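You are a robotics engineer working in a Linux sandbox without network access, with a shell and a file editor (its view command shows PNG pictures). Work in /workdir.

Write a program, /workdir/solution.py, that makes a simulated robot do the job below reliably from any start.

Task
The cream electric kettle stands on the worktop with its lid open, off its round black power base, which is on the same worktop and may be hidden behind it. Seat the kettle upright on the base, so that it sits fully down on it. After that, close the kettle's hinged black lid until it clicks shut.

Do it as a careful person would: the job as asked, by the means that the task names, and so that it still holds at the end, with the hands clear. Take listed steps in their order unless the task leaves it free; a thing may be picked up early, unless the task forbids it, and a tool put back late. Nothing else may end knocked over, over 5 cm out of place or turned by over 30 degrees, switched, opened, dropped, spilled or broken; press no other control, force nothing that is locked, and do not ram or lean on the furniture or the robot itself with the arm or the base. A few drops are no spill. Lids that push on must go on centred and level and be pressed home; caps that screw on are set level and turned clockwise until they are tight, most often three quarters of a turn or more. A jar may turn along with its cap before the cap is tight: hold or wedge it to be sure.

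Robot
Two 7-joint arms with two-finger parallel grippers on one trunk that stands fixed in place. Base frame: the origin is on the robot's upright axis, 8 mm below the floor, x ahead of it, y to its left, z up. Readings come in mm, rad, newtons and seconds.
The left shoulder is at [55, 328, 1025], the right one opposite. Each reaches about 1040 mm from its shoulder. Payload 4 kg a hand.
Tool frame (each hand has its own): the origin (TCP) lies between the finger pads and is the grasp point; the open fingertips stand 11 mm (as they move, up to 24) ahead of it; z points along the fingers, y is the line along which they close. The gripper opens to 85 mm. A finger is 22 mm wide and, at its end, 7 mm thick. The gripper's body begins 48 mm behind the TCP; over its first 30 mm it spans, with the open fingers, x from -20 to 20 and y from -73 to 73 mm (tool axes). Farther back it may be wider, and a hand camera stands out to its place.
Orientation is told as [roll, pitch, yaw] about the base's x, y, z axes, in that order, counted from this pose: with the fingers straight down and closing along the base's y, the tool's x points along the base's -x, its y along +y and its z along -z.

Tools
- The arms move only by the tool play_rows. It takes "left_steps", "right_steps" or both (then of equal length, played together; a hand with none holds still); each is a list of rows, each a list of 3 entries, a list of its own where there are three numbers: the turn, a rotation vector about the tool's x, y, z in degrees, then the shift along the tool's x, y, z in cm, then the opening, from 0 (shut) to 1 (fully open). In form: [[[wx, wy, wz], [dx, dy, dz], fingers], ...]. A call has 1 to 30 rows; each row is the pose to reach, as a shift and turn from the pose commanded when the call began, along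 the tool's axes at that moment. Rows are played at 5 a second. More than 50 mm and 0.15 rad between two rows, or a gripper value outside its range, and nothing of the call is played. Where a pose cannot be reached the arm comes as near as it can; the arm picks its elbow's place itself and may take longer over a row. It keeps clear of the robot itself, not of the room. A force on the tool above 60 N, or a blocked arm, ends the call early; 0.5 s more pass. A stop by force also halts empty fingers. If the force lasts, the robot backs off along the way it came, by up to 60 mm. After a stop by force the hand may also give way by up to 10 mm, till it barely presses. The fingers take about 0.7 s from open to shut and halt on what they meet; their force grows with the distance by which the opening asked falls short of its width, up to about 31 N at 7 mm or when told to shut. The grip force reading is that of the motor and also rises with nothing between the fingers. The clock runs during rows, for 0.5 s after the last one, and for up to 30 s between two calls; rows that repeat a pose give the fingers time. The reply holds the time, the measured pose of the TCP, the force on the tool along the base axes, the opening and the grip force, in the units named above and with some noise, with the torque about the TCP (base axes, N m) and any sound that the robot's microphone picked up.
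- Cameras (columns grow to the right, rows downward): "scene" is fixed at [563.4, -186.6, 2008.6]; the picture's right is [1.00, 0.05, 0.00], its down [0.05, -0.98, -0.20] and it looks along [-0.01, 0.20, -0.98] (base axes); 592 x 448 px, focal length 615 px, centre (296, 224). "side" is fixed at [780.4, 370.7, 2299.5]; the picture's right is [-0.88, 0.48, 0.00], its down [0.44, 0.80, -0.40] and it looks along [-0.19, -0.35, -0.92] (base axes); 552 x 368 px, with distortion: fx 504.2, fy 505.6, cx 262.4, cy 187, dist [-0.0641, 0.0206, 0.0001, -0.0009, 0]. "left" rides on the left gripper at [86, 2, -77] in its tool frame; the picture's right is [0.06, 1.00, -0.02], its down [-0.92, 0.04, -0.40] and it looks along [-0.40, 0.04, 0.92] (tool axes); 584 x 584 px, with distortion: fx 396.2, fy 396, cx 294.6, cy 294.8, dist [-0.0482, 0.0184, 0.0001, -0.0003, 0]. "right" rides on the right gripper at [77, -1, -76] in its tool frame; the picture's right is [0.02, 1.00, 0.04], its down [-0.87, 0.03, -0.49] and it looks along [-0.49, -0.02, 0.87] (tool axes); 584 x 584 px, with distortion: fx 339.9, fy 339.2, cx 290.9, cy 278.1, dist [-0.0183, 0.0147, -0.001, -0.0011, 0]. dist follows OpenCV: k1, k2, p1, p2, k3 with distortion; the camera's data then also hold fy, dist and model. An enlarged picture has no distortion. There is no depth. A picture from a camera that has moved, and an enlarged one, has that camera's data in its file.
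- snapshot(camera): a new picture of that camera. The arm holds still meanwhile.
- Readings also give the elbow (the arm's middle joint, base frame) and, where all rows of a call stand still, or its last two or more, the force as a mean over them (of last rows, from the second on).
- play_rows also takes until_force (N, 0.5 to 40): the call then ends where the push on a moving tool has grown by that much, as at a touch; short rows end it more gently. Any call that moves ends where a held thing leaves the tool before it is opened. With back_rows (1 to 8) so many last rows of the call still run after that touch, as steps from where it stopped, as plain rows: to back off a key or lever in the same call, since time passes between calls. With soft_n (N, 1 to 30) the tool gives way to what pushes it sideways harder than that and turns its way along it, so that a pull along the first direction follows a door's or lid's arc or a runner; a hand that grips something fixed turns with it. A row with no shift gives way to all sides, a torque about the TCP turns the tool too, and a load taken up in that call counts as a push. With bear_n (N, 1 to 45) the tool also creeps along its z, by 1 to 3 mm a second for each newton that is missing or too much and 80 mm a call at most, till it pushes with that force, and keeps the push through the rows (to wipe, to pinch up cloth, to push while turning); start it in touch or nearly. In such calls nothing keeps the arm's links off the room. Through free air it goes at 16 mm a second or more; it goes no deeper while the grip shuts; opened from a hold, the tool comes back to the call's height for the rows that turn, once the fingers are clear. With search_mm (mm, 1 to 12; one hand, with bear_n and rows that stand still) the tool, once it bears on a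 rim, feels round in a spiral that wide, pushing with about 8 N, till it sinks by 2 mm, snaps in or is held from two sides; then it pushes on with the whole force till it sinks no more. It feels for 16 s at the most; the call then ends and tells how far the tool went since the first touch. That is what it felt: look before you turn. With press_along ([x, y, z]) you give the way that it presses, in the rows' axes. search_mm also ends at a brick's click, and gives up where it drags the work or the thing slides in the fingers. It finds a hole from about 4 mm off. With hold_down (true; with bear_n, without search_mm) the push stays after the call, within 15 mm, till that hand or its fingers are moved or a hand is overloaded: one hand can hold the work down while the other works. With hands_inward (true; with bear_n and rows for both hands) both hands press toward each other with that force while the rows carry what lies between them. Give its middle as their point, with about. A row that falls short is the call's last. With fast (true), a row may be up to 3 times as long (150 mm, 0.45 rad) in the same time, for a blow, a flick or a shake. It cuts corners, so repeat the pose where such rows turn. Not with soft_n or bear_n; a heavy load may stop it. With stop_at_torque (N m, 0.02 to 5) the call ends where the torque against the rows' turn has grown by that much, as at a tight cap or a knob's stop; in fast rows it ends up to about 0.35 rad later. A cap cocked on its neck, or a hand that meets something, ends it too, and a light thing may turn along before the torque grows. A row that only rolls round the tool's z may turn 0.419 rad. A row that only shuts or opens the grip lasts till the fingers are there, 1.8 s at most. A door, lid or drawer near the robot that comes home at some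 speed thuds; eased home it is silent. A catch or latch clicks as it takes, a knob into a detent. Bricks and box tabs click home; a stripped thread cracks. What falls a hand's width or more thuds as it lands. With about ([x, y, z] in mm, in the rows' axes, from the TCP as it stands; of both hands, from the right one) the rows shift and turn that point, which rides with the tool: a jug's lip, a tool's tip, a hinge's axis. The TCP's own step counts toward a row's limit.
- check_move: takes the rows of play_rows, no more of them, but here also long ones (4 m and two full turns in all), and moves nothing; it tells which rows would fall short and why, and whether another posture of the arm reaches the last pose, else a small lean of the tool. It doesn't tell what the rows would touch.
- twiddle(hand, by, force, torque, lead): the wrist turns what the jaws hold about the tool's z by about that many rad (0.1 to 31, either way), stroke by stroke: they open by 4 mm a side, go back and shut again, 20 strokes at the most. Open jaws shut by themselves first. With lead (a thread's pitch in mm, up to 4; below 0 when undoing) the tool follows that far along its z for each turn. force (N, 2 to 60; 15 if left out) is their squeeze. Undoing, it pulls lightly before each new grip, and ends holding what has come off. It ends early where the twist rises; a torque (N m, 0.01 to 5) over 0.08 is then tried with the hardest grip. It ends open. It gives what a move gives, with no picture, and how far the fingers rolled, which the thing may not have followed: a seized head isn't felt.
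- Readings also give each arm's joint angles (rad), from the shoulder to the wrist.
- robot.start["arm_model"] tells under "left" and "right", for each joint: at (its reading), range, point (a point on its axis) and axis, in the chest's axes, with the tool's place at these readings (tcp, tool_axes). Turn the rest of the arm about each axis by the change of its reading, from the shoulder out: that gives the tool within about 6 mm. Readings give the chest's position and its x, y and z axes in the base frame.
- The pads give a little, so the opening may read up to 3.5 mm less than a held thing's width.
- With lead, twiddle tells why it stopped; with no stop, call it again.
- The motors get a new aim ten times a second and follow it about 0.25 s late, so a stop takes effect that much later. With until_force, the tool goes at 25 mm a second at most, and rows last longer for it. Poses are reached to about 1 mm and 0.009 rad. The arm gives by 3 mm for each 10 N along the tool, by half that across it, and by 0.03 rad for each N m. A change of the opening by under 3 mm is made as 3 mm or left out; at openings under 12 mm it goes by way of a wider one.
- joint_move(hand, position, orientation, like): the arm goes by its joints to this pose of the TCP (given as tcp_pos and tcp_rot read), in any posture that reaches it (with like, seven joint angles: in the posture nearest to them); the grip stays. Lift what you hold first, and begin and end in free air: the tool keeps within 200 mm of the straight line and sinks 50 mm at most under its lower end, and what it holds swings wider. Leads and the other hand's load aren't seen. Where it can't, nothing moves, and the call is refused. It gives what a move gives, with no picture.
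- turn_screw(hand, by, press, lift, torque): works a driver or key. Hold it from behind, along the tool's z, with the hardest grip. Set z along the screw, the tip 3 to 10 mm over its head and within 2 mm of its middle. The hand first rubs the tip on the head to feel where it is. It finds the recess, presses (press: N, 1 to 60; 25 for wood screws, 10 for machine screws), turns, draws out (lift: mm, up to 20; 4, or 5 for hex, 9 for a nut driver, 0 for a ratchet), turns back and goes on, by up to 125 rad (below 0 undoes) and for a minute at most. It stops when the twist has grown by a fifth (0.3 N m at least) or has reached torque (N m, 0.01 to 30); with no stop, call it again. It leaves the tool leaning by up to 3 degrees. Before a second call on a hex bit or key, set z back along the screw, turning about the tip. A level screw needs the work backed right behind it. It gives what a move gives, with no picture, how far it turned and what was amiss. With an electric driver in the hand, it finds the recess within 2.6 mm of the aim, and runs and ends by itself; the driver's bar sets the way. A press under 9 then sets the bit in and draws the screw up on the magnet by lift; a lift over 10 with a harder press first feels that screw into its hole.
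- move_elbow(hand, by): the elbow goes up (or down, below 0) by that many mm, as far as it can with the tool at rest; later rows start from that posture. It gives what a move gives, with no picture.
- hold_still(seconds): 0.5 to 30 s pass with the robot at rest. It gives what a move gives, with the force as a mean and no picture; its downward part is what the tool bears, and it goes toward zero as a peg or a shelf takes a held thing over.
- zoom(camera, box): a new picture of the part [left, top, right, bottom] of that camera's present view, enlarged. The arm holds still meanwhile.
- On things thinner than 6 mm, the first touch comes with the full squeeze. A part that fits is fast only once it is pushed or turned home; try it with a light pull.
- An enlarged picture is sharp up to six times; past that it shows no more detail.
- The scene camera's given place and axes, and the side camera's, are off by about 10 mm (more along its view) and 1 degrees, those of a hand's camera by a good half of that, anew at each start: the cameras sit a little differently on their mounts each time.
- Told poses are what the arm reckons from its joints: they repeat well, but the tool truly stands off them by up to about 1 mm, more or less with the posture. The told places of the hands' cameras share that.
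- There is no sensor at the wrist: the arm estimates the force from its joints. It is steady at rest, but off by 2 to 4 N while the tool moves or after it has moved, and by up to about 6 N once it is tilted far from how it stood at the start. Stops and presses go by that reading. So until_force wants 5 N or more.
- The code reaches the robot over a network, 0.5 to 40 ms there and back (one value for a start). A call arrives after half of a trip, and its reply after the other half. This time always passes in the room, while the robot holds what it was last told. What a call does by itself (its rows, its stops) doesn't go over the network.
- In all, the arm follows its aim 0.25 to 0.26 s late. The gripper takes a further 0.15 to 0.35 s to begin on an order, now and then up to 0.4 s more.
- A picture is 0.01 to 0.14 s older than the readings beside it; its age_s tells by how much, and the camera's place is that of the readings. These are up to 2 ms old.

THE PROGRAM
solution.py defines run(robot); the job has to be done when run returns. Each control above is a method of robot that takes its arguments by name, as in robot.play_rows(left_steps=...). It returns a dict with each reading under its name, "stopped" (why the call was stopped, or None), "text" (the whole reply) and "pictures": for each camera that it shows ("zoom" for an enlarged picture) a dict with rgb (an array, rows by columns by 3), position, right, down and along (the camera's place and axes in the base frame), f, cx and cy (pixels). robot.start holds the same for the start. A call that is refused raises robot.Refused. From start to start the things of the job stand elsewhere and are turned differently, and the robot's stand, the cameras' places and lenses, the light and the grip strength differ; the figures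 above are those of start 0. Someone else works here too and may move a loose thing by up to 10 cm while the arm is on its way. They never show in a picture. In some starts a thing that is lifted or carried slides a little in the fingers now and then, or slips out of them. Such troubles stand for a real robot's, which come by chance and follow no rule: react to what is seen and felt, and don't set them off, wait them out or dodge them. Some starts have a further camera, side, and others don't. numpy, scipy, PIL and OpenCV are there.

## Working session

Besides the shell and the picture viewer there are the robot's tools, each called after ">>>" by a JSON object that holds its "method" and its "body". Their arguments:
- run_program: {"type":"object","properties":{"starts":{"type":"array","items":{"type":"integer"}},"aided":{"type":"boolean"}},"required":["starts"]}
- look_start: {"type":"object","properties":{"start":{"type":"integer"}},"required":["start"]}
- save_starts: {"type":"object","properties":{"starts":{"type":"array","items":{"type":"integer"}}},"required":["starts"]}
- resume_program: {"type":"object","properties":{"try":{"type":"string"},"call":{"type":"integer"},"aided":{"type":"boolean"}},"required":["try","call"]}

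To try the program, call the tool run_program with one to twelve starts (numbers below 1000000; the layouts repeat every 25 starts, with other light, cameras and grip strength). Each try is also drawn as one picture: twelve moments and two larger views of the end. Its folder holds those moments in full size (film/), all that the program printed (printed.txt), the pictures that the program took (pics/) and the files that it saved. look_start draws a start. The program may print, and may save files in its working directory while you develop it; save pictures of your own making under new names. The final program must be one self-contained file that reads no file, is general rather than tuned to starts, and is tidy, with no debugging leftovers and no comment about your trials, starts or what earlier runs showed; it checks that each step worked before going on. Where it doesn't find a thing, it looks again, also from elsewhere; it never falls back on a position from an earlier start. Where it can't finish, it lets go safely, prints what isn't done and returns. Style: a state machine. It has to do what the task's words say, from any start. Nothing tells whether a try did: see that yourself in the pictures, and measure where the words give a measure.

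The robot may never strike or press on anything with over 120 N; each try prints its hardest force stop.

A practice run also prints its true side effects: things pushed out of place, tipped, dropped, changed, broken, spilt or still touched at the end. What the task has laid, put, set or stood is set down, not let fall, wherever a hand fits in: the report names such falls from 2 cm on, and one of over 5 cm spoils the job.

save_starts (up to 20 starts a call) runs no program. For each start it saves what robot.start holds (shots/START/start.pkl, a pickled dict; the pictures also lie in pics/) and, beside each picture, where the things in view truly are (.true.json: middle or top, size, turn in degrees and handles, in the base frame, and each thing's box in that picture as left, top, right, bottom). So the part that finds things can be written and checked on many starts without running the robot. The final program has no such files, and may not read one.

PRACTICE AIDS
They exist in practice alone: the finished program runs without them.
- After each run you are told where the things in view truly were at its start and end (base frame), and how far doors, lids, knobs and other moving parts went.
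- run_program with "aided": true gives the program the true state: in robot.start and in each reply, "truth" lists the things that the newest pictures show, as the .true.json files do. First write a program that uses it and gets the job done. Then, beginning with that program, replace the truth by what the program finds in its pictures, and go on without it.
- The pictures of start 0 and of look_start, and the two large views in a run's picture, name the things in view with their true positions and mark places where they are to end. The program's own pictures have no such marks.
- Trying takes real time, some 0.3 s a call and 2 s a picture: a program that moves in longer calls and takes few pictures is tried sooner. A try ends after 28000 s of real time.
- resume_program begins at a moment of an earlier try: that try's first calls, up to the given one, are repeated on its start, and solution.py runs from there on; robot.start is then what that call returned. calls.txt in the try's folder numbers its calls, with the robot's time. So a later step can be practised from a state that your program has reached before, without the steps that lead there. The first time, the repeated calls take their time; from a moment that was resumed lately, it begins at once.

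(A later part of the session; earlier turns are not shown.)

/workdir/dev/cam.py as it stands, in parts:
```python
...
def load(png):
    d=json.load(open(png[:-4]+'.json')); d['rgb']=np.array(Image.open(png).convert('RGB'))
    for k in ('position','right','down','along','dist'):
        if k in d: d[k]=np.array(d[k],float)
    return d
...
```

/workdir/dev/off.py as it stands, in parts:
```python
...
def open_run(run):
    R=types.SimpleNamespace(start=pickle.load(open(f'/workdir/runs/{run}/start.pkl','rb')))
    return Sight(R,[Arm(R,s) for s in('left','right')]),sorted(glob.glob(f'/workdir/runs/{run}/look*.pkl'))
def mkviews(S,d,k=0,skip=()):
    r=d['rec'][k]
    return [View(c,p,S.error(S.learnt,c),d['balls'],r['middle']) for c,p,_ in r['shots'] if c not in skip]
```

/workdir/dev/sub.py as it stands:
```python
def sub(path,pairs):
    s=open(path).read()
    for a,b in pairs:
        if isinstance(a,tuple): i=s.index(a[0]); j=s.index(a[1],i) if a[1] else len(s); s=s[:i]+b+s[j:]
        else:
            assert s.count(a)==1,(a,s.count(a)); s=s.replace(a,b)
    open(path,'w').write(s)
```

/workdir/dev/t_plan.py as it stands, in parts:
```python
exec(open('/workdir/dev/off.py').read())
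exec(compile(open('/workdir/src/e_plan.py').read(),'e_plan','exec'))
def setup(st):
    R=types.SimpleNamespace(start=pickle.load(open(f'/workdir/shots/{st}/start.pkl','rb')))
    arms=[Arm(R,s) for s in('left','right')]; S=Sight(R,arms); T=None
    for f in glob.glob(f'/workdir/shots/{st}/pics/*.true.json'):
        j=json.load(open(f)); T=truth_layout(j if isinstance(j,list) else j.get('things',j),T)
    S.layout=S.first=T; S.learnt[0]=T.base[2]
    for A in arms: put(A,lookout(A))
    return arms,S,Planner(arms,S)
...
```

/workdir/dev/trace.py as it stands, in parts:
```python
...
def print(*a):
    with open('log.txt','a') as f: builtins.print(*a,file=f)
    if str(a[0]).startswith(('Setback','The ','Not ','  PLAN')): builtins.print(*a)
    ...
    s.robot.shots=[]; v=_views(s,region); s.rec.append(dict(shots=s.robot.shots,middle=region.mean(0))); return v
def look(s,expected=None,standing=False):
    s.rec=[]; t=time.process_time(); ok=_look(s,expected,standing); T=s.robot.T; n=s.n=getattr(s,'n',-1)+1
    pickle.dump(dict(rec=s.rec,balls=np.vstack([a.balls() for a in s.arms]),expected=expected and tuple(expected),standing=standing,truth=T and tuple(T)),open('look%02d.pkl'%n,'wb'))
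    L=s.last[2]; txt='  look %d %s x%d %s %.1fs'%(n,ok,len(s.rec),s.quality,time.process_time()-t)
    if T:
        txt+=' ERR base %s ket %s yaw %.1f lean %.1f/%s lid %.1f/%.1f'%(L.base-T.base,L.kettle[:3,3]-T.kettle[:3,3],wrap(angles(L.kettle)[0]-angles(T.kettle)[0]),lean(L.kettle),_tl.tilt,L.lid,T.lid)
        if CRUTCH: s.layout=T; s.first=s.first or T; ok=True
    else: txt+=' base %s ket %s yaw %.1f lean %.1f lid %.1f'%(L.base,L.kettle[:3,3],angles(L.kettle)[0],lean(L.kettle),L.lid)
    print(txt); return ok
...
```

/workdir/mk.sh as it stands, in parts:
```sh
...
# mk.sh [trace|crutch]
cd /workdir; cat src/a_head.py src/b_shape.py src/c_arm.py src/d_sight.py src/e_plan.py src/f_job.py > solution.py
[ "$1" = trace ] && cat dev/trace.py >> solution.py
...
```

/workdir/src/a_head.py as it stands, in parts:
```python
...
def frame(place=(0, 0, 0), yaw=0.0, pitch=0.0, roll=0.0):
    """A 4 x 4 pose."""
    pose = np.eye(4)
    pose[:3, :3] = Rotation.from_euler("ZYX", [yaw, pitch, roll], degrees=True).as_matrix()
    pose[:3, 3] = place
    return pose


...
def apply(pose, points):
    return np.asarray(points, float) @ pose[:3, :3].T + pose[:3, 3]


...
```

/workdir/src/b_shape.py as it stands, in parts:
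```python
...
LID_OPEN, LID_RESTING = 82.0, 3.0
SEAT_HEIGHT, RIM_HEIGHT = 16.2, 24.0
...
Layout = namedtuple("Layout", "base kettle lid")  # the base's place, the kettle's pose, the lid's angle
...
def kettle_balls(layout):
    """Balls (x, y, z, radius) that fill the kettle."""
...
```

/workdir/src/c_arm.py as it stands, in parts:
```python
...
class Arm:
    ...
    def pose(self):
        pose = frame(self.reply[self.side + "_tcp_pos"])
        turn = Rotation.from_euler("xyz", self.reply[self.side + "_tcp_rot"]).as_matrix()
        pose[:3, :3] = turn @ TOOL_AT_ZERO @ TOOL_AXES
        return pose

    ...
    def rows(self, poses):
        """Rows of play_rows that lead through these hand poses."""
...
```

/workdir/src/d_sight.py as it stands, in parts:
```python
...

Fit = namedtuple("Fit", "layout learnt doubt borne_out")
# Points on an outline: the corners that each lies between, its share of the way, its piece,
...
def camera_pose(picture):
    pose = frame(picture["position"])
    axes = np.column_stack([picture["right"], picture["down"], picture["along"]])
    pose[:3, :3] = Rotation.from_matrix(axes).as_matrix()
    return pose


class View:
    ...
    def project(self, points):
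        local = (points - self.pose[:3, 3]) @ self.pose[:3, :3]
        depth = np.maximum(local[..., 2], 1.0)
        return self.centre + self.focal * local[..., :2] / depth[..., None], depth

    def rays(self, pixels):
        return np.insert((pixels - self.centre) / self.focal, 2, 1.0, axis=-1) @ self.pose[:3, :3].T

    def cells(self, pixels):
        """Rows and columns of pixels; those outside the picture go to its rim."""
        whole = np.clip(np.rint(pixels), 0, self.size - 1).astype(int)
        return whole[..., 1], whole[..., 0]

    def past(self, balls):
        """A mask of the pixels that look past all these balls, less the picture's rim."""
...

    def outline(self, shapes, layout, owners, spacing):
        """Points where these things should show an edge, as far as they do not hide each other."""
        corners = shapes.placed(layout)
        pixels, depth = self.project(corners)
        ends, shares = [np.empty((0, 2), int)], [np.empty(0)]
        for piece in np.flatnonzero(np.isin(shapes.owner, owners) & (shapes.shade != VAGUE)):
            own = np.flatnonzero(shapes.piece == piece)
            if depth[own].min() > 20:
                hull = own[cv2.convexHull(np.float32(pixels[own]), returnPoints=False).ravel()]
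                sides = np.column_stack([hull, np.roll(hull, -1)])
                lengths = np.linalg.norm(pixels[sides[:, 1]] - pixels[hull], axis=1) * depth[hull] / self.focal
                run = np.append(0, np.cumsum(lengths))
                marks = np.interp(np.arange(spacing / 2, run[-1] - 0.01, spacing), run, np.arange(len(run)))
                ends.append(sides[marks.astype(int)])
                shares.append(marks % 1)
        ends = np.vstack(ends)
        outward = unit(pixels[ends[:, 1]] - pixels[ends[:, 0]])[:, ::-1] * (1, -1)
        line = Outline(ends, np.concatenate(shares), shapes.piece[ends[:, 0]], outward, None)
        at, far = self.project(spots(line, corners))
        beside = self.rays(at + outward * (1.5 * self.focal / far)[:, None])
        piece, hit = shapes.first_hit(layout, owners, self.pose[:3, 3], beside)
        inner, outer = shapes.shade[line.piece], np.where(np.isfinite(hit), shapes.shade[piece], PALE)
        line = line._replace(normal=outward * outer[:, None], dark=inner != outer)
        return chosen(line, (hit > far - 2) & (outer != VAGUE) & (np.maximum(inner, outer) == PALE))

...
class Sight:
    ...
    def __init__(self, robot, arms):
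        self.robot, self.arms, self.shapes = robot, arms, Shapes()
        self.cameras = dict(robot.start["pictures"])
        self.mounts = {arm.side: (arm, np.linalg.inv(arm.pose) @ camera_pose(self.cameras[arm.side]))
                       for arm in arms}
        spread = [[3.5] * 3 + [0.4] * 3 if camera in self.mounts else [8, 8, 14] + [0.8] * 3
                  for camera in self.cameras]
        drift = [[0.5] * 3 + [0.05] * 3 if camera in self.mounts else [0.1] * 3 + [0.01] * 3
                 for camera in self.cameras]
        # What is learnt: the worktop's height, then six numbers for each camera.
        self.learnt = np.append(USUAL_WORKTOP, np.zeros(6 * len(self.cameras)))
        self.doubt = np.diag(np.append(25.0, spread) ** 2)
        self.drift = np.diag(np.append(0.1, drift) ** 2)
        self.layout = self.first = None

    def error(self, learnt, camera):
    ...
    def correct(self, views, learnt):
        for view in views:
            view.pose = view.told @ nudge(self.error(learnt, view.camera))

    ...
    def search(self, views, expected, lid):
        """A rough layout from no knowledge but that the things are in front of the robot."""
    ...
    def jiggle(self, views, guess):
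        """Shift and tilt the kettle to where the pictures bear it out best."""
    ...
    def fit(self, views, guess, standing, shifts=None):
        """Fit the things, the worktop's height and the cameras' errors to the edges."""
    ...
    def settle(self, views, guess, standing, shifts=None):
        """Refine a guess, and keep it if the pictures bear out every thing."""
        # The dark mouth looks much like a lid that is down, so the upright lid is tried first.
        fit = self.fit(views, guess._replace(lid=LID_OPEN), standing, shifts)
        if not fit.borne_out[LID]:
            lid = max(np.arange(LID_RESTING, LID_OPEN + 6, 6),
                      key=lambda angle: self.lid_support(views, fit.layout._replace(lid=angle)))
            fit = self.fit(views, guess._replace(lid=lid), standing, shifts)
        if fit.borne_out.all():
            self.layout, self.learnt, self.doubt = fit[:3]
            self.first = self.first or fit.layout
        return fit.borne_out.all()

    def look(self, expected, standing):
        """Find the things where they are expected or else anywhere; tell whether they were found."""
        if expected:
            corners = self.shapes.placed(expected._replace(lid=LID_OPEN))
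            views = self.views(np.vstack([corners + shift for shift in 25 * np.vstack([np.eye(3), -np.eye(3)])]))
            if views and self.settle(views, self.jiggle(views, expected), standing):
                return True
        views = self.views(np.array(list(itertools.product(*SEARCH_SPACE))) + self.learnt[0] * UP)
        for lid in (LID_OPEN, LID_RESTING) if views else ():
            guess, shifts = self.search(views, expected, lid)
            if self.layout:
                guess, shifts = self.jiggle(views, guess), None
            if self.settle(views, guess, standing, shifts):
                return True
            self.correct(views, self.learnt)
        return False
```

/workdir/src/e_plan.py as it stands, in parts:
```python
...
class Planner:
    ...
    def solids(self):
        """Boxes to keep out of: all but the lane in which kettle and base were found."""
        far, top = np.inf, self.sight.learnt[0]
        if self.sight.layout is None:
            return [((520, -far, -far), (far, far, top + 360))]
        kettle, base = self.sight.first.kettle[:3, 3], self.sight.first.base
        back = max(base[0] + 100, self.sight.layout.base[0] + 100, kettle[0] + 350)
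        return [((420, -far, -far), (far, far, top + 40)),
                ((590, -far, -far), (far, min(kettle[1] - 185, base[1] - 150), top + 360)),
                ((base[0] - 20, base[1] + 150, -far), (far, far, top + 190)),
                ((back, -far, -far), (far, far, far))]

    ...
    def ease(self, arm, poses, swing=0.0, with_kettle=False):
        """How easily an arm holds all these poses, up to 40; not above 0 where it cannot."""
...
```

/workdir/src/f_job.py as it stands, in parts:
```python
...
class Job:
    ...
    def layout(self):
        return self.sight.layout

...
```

View /workdir/pics/m.png

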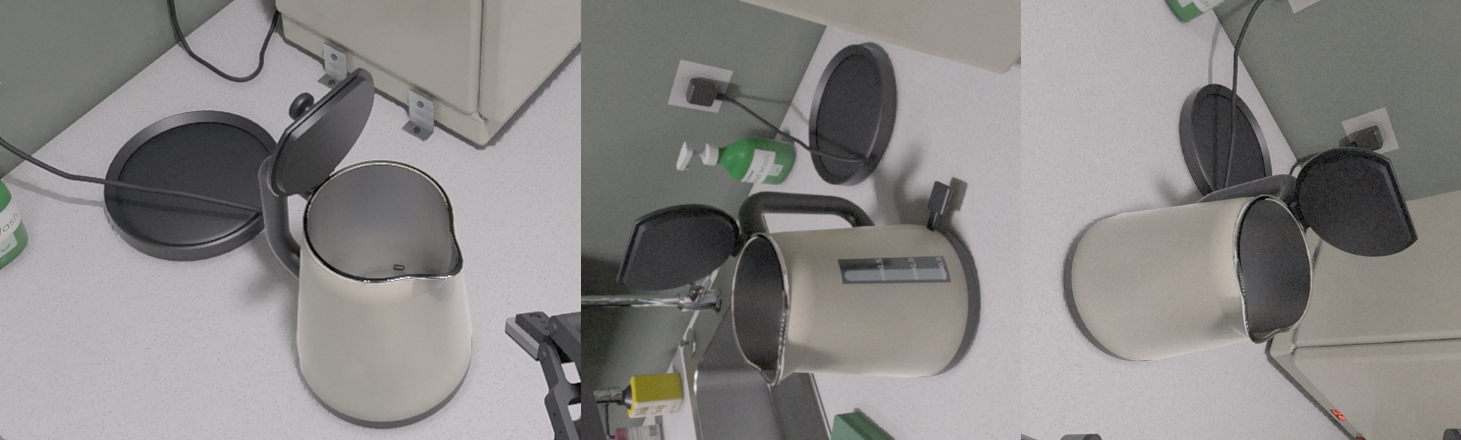

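```bash
cd /workdir && export OMP_NUM_THREADS=1 && cat > dev/crop.py <<'E'
# crop.py RUN cams n1 n2 ... : crops round the base
import pickle,cv2,numpy as np,sys
run=sys.argv[1]; cams=sys.argv[2].split(','); ims=[]
for n in map(int,sys.argv[3:]):
    d=pickle.load(open('/workdir/runs/%s/look%02d.pkl'%(run,n),'rb')); b=(d['truth'] or d['expected'])[0]+(30,30,30)
    for c,p,_ in d['rec'][0]['shots']:
        if c not in cams: continue
        l=(b-p['position'])@np.column_stack([p['right'],p['down'],p['along']]); u=p['f']*l[:2]/l[2]+(p['cx'],p['cy']); s=1.05/(p['f']/l[2])
        im=cv2.warpAffine(np.uint8(255*(p['rgb']/255.)**0.5),np.array([[s,0,180-s*u[0]],[0,s,180-s*u[1]]]),(360,360),flags=cv2.INTER_CUBIC)[:,:,::-1].copy()
        cv2.putText(im,'%d %s'%(n,c),(4,16),0,0.5,(0,255,255),1); ims.append(im)
while len(ims)%4: ims.append(ims[0]*0)
cv2.imwrite('/workdir/pics/m.png',np.vstack([np.hstack(ims[i:i+4]) for i in range(0,len(ims),4)]))
E
ls runs/012_start13/look*.pkl | wc -l; python3 dev/crop.py 012_start13 scene,side,left,right 1 4 10; for s in 2 4; do grep -o '"kettle base[^}]*' shots/$s/pics/*side*.true.json; done
```

```text
155
"kettle base", "top": [943.0, 23.0, 930.0], "size": [20.0, 20.0], "yaw": -59.0
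"kettle base", "top": [846.0, -22.0, 919.0], "size": [20.0, 20.0], "yaw": 1.0
```

View /workdir/pics/m.png

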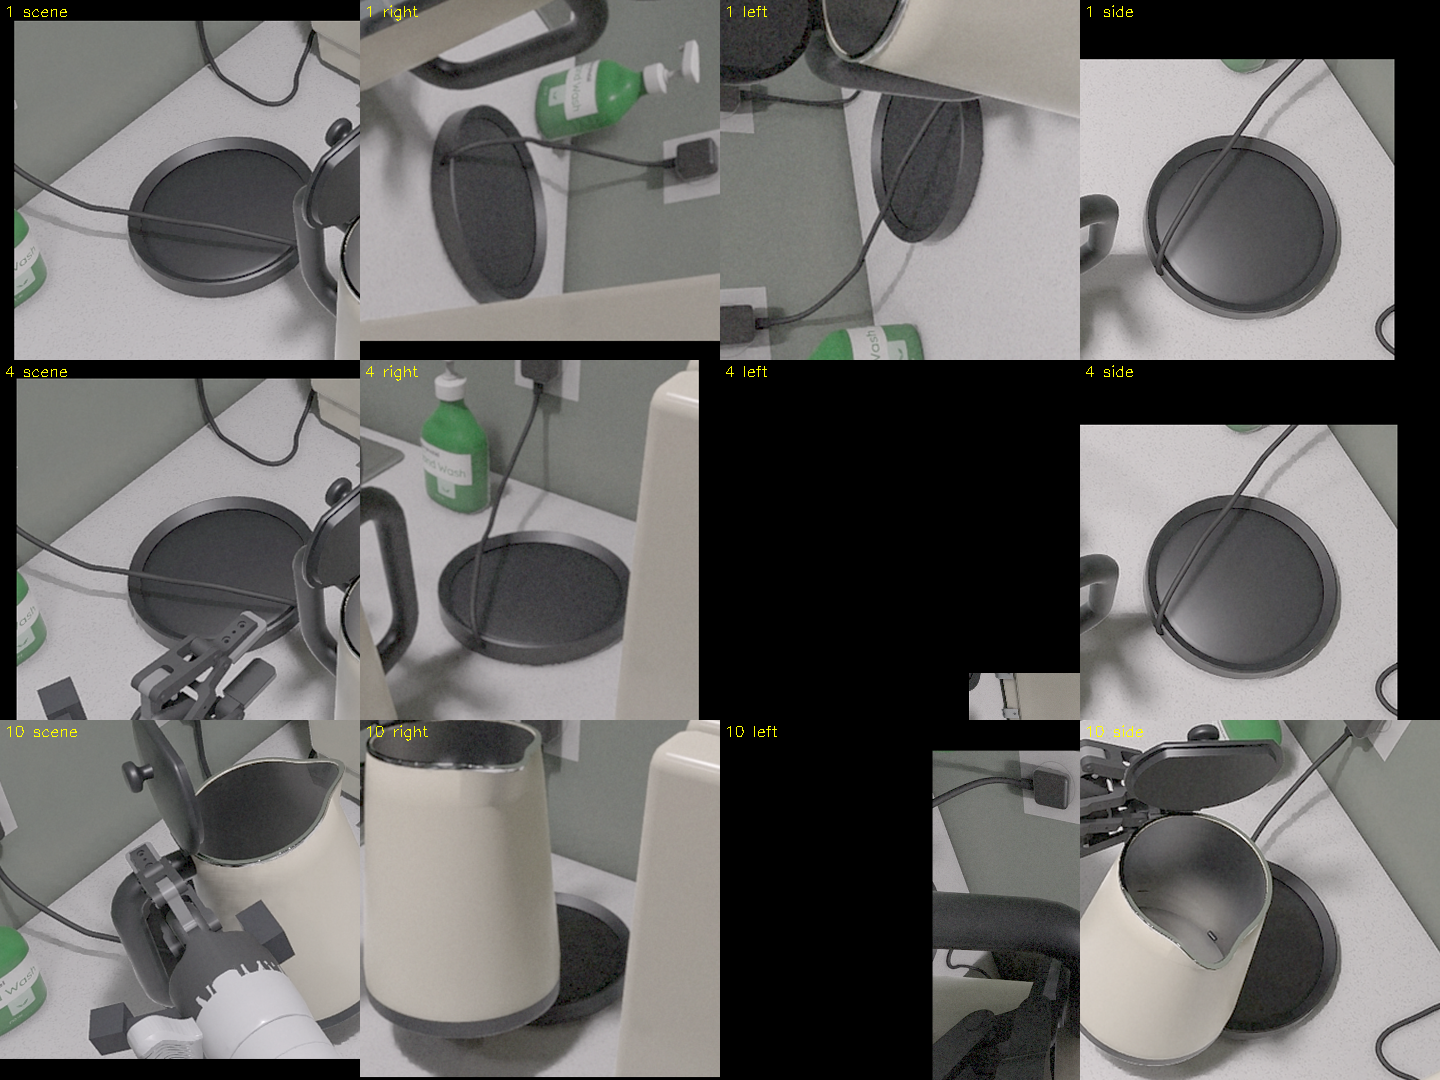

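```bash
cd /workdir && export OMP_NUM_THREADS=1 && python3 dev/crop.py 012_start13 side,right 12 13 14 23 ; python3 - <<'E'
import pickle,numpy as np
np.set_printoptions(precision=1,suppress=True)
for n in list(range(9,60)):
    d=pickle.load(open('/workdir/runs/012_start13/look%02d.pkl'%n,'rb')); b,k,l=d['expected']
    if n in (15,24,33,42,51,32,41,50,59): print(n,k[:3,3]-b,'axis leans to',np.degrees(k[:2,2]))
E
ls runs/012_start13/film; tail -22 runs/012_start13/log.txt | cut -c1-140
```

```text
15 [ 3.8  0.3 24.8] axis leans to [-1.4  0.5]
24 [ 2.4 -0.  20.6] axis leans to [ 1.6 -2.9]
32 [ 2.1 -0.3 23. ] axis leans to [-0.8  0.4]
33 [ 1.4 -0.1 23.9] axis leans to [-0.7  0.6]
41 [ 4.3 -1.6 24. ] axis leans to [-1.9  0.6]
42 [ 2.9 -0.9 20.4] axis leans to [ 1.4 -3.1]
50 [ 0.  -0.  37.3] axis leans to [ 0.1 -0. ]
51 [ 1.7 -0.5 23.3] axis leans to [-0.6  0.5]
59 [-0.5 -0.4 38. ] axis leans to [0.1 0.1]
00_0s.png
01_32s.png
02_70s.png
03_134s.png
04_173s.png
05_218s.png
06_288s.png
07_361s.png
08_446s.png
09_554s.png
10_692s.png
11_830s.png
  look 151 True x1 [(137, 179), (261, 285), (207, 241)] 0.6s ERR base [ 2.9 -1.3 -0.7] ket [ 5.2 -2.3  0.4] yaw 0.3 lean 1.8/2 lid 82.1/81.9
    play left 781.8 [830.2, 130.6, 1119.6] F [-1.0, -2.2, 0.0] w 39.7 0.1 [ 0.6  0.9  0.   1.3 -1.2 -1.1 -0.8]    
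    play left 783.5 [830.8, 129.5, 1119.2] F [0.7, -3.3, 1.1] w 39.7 0.1 [ 0.6  0.9  0.   1.3 -1.1 -1.1 -1. ]    
    play left 785.1 [829.9, 132.3, 1119.3] F [-2.9, -1.1, 2.4] w 30.1 36.0 [ 0.6  0.9  0.   1.3 -1.1 -1.1 -1. ]    
LIFT
    play left 786.4 [836.1, 126.9, 1130.6] F [-0.4, -1.8, -9.1] w 28.5 36.0 [ 0.6  0.9  0.   1.3 -1.1 -1.1 -0.9]    
  look 152 True x1 [(133, 168), (238, 272), (218, 259)] 0.6s ERR base [ 2.8 -1.3 -0.6] ket [ 6.1 -4.4 -0. ] yaw 0.1 lean 2.9/3 lid 82.3/81.9
    play left 788.4 [842.4, 120.1, 1135.9] F [-0.1, -2.5, -8.4] w 27.9 35.5 [ 0.6  0.9  0.   1.3 -1.2 -1.1 -0.8]    
  look 153 True x1 [(147, 178), (229, 276), (213, 260)] 0.7s ERR base [ 2.9 -1.3 -0.7] ket [ 4.8 -2.7  0.6] yaw -0.1 lean 1.5/1 lid 82.4/81.
CARRY
    play left 790.9 [829.3, 129.6, 1137.3] F [0.0, -2.7, -8.3] w 27.6 36.2 [ 0.6  0.9  0.   1.3 -1.2 -1.1 -0.8]    
  look 154 True x1 [(151, 191), (242, 266), (216, 259)] 0.7s ERR base [ 2.9 -1.2 -0.7] ket [ 3.9 -1.9 -0.7] yaw -0.6 lean 1.1/1 lid 82.2/81.
GIVE_UP
    play left 792.5 [831.6, 127.2, 1137.0] F [-0.3, -2.6, -9.0] w 27.6 35.9 [ 0.6  0.9  0.   1.3 -1.2 -1.1 -0.8]    
    play left 798.4 [614.6, 149.2, 1136.5] F [0.0, -2.0, -7.8] w 27.3 36.0 [ 0.8  0.6 -0.   2.  -1.3 -1.4 -1.1]    
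    play left 801.1 [614.5, 149.5, 1098.5] F [-0.4, -2.7, -8.1] w 27.3 35.8 [ 0.8  0.6 -0.   2.  -1.3 -1.5 -1.2]    
    play left 802.7 [614.4, 149.4, 1099.4] F [-0.4, -2.5, 0.9] w 39.7 0.1 [ 0.8  0.6 -0.   2.  -1.3 -1.5 -1.2]    
    play left 804.1 [617.8, 148.6, 1097.8] F [-0.5, -2.3, 1.4] w 39.7 0.0 [ 0.8  0.6 -0.   2.  -1.2 -1.4 -1.1]    
    play left 805.6 [617.8, 148.5, 1097.8] F [-0.4, -2.5, 1.3] w 50.8 0.0 [ 0.8  0.6 -0.   2.  -1.2 -1.4 -1.1]    
    play left 810.4 [524.3, 111.3, 1097.5] F [-0.3, -2.3, 0.0] w 50.8 0.1 [ 1.   0.6 -0.1  2.1 -1.4 -1.6 -1.1]    
Not done: the kettle is not seated on its base.
Not done: the lid has not clicked shut.
```

View /workdir/pics/m.png

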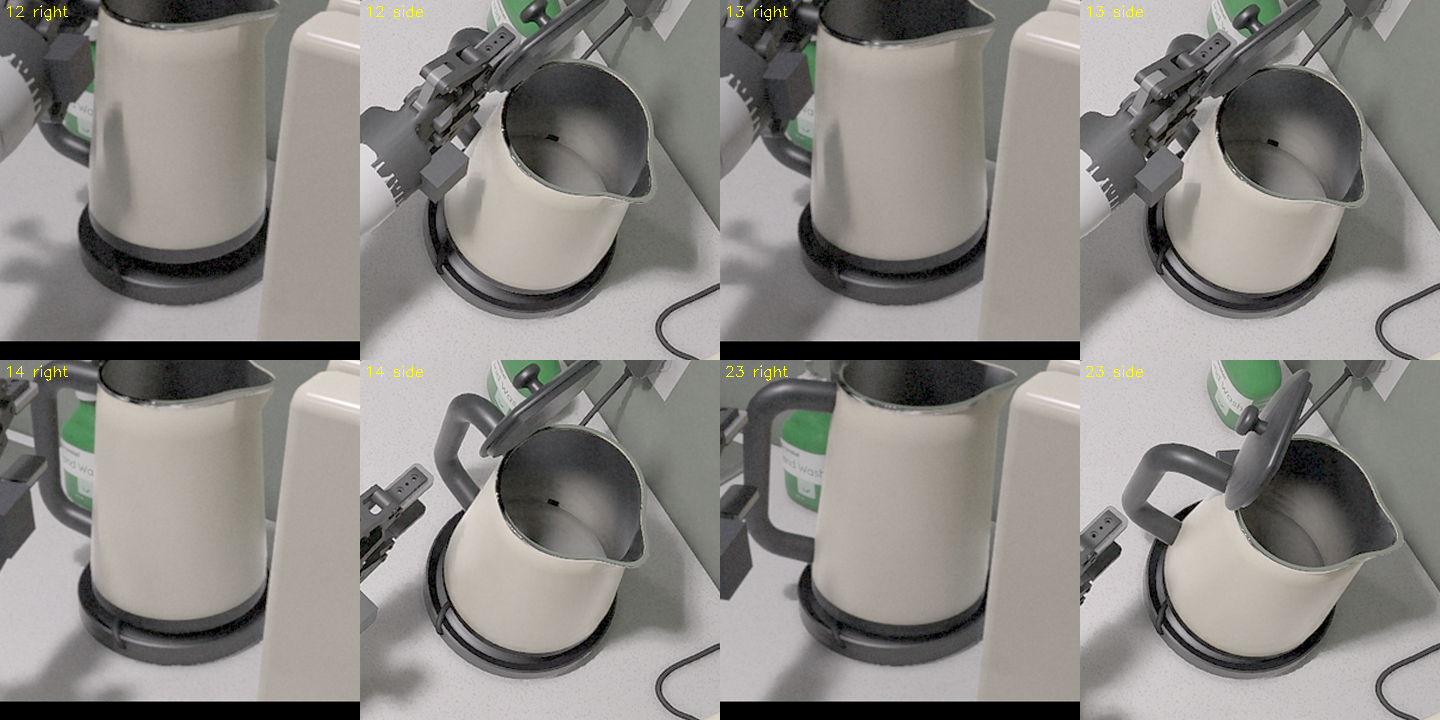

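```bash
cd /workdir && export OMP_NUM_THREADS=1 && i=0; for r in 012_start9 010_start2 011_start3 012_start12; do python3 dev/crop.py $r scene,side,left,right 1; cp pics/m.png pics/c$i.png; i=$((i+1)); done; python3 -c "
import cv2,numpy as np
cv2.imwrite('pics/m.png',cv2.resize(np.vstack([cv2.imread('pics/c%d.png'%i) for i in range(4)]),None,fx=.8,fy=.8,interpolation=cv2.INTER_AREA))"
```

```text
(no output)
```

View /workdir/pics/m.png

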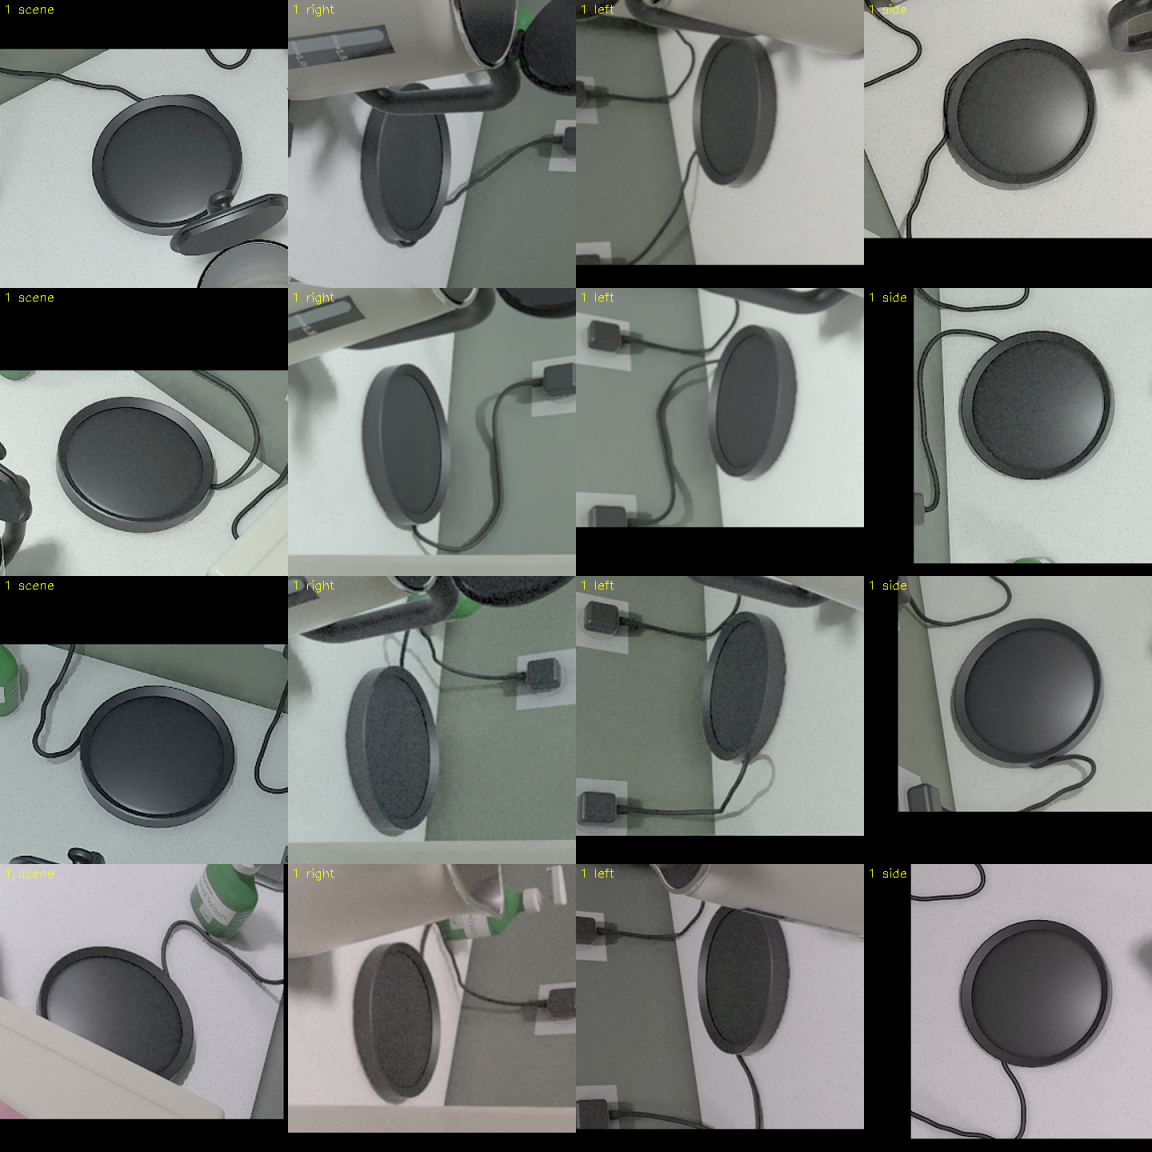

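```bash
cd /workdir && export OMP_NUM_THREADS=1 && cat > dev/t_cord0.py <<'E'
exec(open('/workdir/dev/off.py').read())
for run in sys.argv[1:]:
    S,fs=open_run(run); V=[]
    for f in fs[:3]:
        d=pickle.load(open(f,'rb')); views=mkviews(S,d)
        if S.layout is None: g,sh=S.search(views,None,LID_OPEN)
        else: g,sh=S.jiggle(views,S.layout),None
        S.settle(views,g,True,sh); V.append(views)
    pickle.dump((S.learnt,S.doubt,tuple(S.layout)),open('/workdir/runs/%s/cal.pkl'%run,'wb'))
E
(python3 dev/t_cord0.py 012_start13 012_start9 010_start2 011_start3 012_start12 011_start0 011_start1 &); python3 dev/t_cord0.py 010_start4 011_start5 012_start6 012_start7 012_start8 012_start10 012_start11; sleep 5
cat > dev/t_cord.py <<'E'
exec(open('/workdir/dev/off.py').read())
def cordmap(S,views):
    L=S.layout; m=np.arange(-72,73,3.); G=np.stack(np.meshgrid(m,m,[22.,28,34,40,46],indexing='ij'),-1); pts=G.reshape(-1,3)+L.base
    seen=np.zeros(len(pts)); hit=np.zeros(len(pts))
    for v in views:
        px,far=v.project(pts); rays=v.rays(px); eye=v.pose[:3,3]
        floor=eye+rays*((L.base[2]+SEAT_HEIGHT-eye[2])/rays[:,2])[:,None]
        ok=(np.linalg.norm((floor-L.base)[:,:2],axis=1)<72)&(np.hypot(*G.reshape(-1,3)[:,:2].T)<68)&(v.clear[v.cells(px)]>0)&(v.past(kettle_balls(L))[v.cells(px)]>0)
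        sc=v.focal/far.mean(); g=np.uint8(np.minimum(v.light*250,255)); k=2*int(7*sc)+1
        e=cv2.dilate(cv2.absdiff(cv2.GaussianBlur(g,(0,0),0.8*sc),cv2.medianBlur(g,k)),np.ones((int(5*sc)+1,)*2))
        seen+=ok; hit+=ok*(e[v.cells(px)]>TH)
    return ((hit>=2)&(hit>=0.6*seen)).reshape(G.shape[:3]).any(2),(seen>=2).reshape(G.shape[:3]).any(2)
TH=float(sys.argv[1]); rows=[]
for run in '012_start13 012_start9 010_start2 011_start3 012_start12 011_start0 011_start1 010_start4 011_start5 012_start6 012_start7 012_start8 012_start10 012_start11'.split():
    S,fs=open_run(run); S.learnt,S.doubt,L=pickle.load(open('/workdir/runs/%s/cal.pkl'%run,'rb')); S.layout=Layout(*L); col=[]; n=[]
    for skip in ((),('side',)):
      for f in fs[:3]:
        c,s=cordmap(S,mkviews(S,pickle.load(open(f,'rb')),skip=skip)); col.append(np.uint8(c*175+s*80)[::-1,::-1]); n.append(int(c.sum()))
    rows.append(np.vstack(col)); print(run,n)
cv2.imwrite('/workdir/pics/m.png',cv2.resize(np.hstack(rows),None,fx=2,fy=2,interpolation=0))
E
python3 dev/t_cord.py 6
```

```text
012_start13 [160, 310, 386, 448, 501, 548]
012_start9 [0, 0, 0, 0, 9, 11]
010_start2 [0, 6, 3, 0, 6, 2]
011_start3 [0, 0, 1, 55, 29, 50]
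012_start12 [1, 19, 5, 17, 99, 47]
011_start0 [1, 0, 0, 0, 38, 29]
011_start1 [2, 30, 17, 49, 105, 92]
010_start4 [0, 25, 22, 0, 16, 17]
011_start5 [3, 5, 18, 6, 98, 57]
012_start6 [0, 0, 6, 7, 71, 26]
012_start7 [17, 32, 52, 3, 14, 17]
012_start8 [32, 73, 52, 3, 79, 40]
012_start10 [0, 4, 3, 2, 74, 29]
012_start11 [4, 34, 23, 10, 112, 54]
```

View /workdir/pics/m.png

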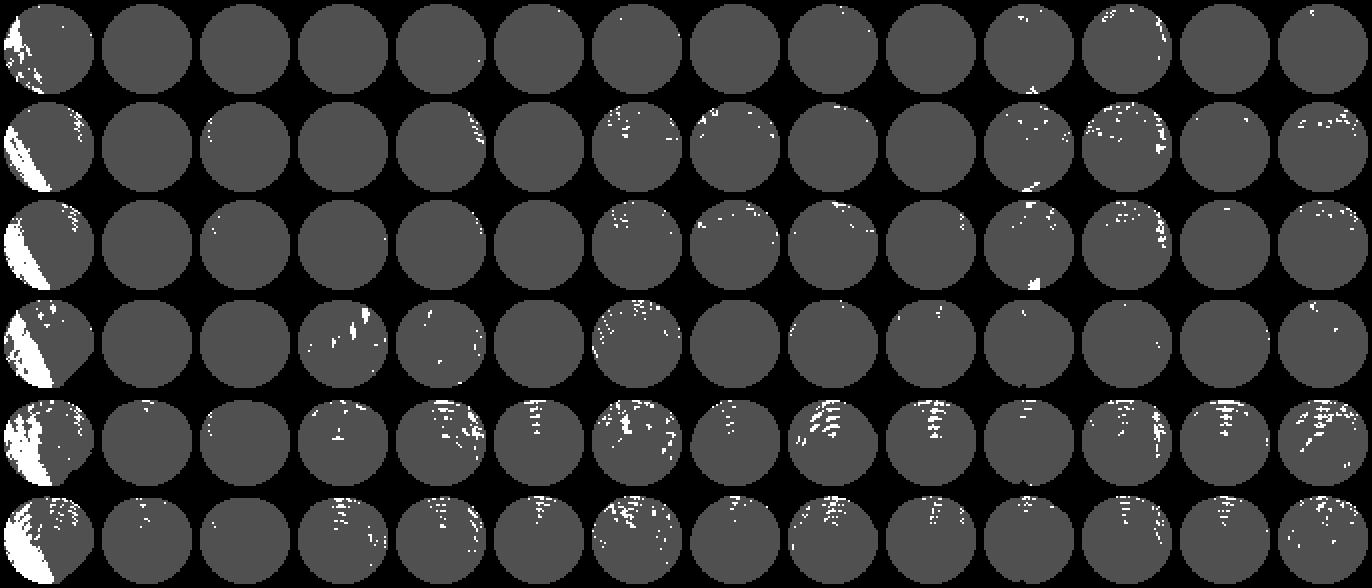

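```bash
cd /workdir && export OMP_NUM_THREADS=1 && cat > dev/t_reach.py <<'E'
__name__='x'
exec(open('/workdir/dev/t_plan.py').read())
for st in (13,1,2,3,9,12,0,7):
    arms,S,P=setup(st); b=S.layout.base; out=[]
    for A in arms:
      A.reply=dict(A.reply); A.reply[A.side+'_grip_width']=0
      for r,br,z in ((45,190,19),(10,125,19),(90,150,27),(120,140,8)):
        tip=b+(r*np.cos(np.radians(br)),r*np.sin(np.radians(br)),z); o=[]
        for yaw in range(-90,91,15):
            ps=[p for p in range(25,91,5) if P.ease(A,[frame(tip,yaw,p)@frame((-24,0,11))],with_kettle=True)>5]
            if ps: o.append('%d:%d'%(yaw,max(ps)))
        out.append('  %s r%d '%(A.side[0],r)+' '.join(o))
    print(st,b[:2]); print('\n'.join(out[:4]+out[4:5]+out[7:]))
E
python3 dev/t_reach.py; grep -n . runs/012_start13/calls.txt | sed -n '28,40p' | cut -c1-100
```

```text
13 [891.  67.]
  l r45 
  l r10 
  l r90 
  l r120 
  r r45 
  r r120 
1 [ 828. -154.]
  l r45 
  l r10 
  l r90 
  l r120 
  r r45 
  r r120 
2 [943.  23.]
  l r45 
  l r10 
  l r90 
  l r120 
  r r45 
  r r120 
3 [ 978. -108.]
  l r45 
  l r10 
  l r90 
  l r120 
  r r45 
  r r120 
9 [911. -56.]
  l r45 
  l r10 
  l r90 
  l r120 
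  r r45 
  r r120 
12 [914.  51.]
  l r45 
  l r10 
  l r90 
  l r120 
  r r45 
  r r120 
0 [841. -25.]
  l r45 
  l r10 
  l r90 
  l r120 
  r r45 
  r r120 
7 [865. -79.]
  l r45 
  l r10 
  l r90 
  l r120 
  r r45 
  r r120 
28:28 77.1 s joint_move
29:29 80.1 s joint_move
30:30 95.0 s joint_move
31:31 95.0 s zoom
32:32 95.0 s zoom
33:33 95.2 s zoom
34:34 95.2 s zoom
35:35 98.6 s play_rows
36:36 113.8 s joint_move
37:37 116.5 s joint_move
38:38 118.8 s joint_move
39:39 134.1 s joint_move
40:40 136.8 s joint_move
```

```bash
cd /workdir && export OMP_NUM_THREADS=1 && python3 - <<'E'
exec(open('dev/sub.py').read())
sub('src/e_plan.py',[("        return [((420, -far, -far), (far, far, top + 40)),\n","        return [((420, -far, -far), (base[0] - 190, far, top + 40)),\n                ((420, -far, -far), (far, far, top - 20)),\n")])
E
python3 dev/t_reach.py
```

```text
13 [891.  67.]
  l r45 -75:30 -60:50
  l r10 -60:40 -45:50
  l r90 -75:45 -60:60 -45:45
  l r120 -75:55 -60:65 -45:65 -30:60
  r r45 
  r r120 
1 [ 828. -154.]
  l r45 -75:40 -60:50
  l r10 -60:40 -45:45
  l r90 -75:50 -60:55
  l r120 -90:45 -75:60 -60:65 -45:55
  r r45 15:35
  r r120 -45:55
2 [943.  23.]
  l r45 -60:35 -45:45 -30:45
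  l r10 -45:35 -30:40
  l r90 -60:45 -45:55 -30:50 -15:40
  l r120 -75:25 -60:50 -45:60 -30:55
  r r45 
  r r120 
3 [ 978. -108.]
  l r45 -45:25
  l r10 -30:25
  l r90 -60:30 -45:40 -30:35
  l r120 -60:35 -45:45 -30:40
  r r45 
  r r120 
9 [911. -56.]
  l r45 -60:40
  l r10 -60:30 -45:40 -30:35
  l r90 -75:35 -60:50 -45:55
  l r120 -75:45 -60:60 -45:60 -30:50
  r r45 
  r r120 
12 [914.  51.]
  l r45 -60:45 -45:50
  l r10 -60:30 -45:45 -30:50
  l r90 -75:35 -60:55 -45:60 -30:55
  l r120 -75:45 -60:60 -45:65 -30:60
  r r45 
  r r120 
0 [841. -25.]
  l r45 -75:45 -60:55
  l r10 -60:50 -45:55
  l r90 -90:35 -75:60 -60:65 -45:60
  l r120 -90:55 -75:70 -60:70 -45:65
  r r45 
  r r120 
7 [865. -79.]
  l r45 
  l r10 -60:40 -45:50
  l r90 -75:25
  l r120 -90:40 -75:50
  r r45 
  r r120 
```

```bash
cd /workdir && export OMP_NUM_THREADS=1 && python3 - <<'E'
exec(open('dev/sub.py').read())
sub('src/d_sight.py',[
('''    def outline(self, shapes, layout, owners, spacing):''','''    def streaks(self):
        """A mask of the pixels on or beside something as thin as a cord."""
        grey = np.uint8(np.minimum(250 * self.light, 255))
        fine, coarse = cv2.GaussianBlur(grey, (0, 0), 0.8 * self.scale), cv2.medianBlur(grey, int(12 * self.scale) | 1)
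        return cv2.dilate(cv2.absdiff(fine, coarse), np.ones((int(4 * self.scale) + 1,) * 2)) > 5

    def outline(self, shapes, layout, owners, spacing):'''),
('''Fit = namedtuple(''','''# A chord of the seat: the bearing and distance of its middle from the base's, and how plainly it shows.
Cord = namedtuple("Cord", "bearing distance plainness")
Fit = namedtuple('''),
('''            self.correct(views, self.learnt)
        return False
''','''            self.correct(views, self.learnt)
        return False

    def cord(self, views):
        """The line across the seat on which these views agree best that a cord lies there."""
        self.correct(views, self.learnt)
        base, bearings, distances = self.layout.base, np.arange(0, 360, 4), np.arange(0, 67, 3)
        chords = np.stack(np.meshgrid(distances, np.arange(-64, 65, 8), np.arange(22, 47, 5), indexing="ij"), -1)
        points = np.array([apply(frame(base, bearing), chords) for bearing in bearings])
        shown, streaked = 1.0, 0.0
        for view in views:
            eye, cells = view.pose[:3, 3], view.cells(view.project(points)[0])
            behind = eye + (points - eye) * (base[2] + SEAT_HEIGHT - eye[2]) / (points - eye)[..., 2:]
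            clear = (view.clear & view.past(kettle_balls(self.layout)))[cells]
            clear = clear * (np.linalg.norm((behind - base)[..., :2], axis=-1) < 70)
            shown, streaked = shown + clear, streaked + clear * view.streaks()[cells]
        inside = np.linalg.norm(chords[:, :, 0, :2], axis=-1) < 70
        plainness = np.sum((streaked / shown).max(axis=-1) * inside, axis=-1) / inside.sum(axis=-1)
        turn, out = np.unravel_index(plainness.argmax(), plainness.shape)
        return Cord(bearings[turn], distances[out], plainness.max())
'''),
("            self.first = self.first or fit.layout\n","            self.first, self.last_views = self.first or fit.layout, views\n"),
("        self.layout = self.first = None\n","        self.layout = self.first = self.last_views = None\n"),
])
E
cat > dev/t_cord.py <<'E'
exec(open('/workdir/dev/off.py').read())
for run in '012_start13 012_start9 010_start2 011_start3 012_start12 011_start0 011_start1 010_start4 011_start5 012_start6 012_start7 012_start8 012_start10 012_start11'.split():
    S,fs=open_run(run); S.learnt,S.doubt,L=pickle.load(open('/workdir/runs/%s/cal.pkl'%run,'rb')); S.layout=Layout(*L); n=[]
    V=sum([mkviews(S,pickle.load(open(f,'rb'))) for f in fs[:3]],[]); t=time.time()
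    for skip in ('','side'): n.append('%d %d %.2f'%S.cord([v for v in V if v.camera!=skip]))
    print(run,n,'%.1f'%(time.time()-t))
E
python3 dev/t_cord.py
```

```text
012_start13 ['124 36 0.75', '120 33 0.77'] 0.6
012_start9 ['324 54 0.13', '324 45 0.15'] 0.6
010_start2 ['16 48 0.16', '324 51 0.16'] 0.6
011_start3 ['276 66 0.24', '4 51 0.29'] 0.6
012_start12 ['300 66 0.55', '300 66 0.55'] 0.5
011_start0 ['40 51 0.13', '68 66 0.20'] 0.5
011_start1 ['292 66 0.38', '292 66 0.39'] 0.6
010_start4 ['68 66 0.25', '68 66 0.25'] 0.6
011_start5 ['324 51 0.27', '72 66 0.41'] 0.5
012_start6 ['20 51 0.17', '20 51 0.23'] 0.5
012_start7 ['188 66 0.44', '192 66 0.30'] 0.5
012_start8 ['320 66 0.56', '312 66 0.52'] 0.5
012_start10 ['268 66 0.33', '268 66 0.43'] 0.5
012_start11 ['24 66 0.34', '24 66 0.40'] 0.5
```

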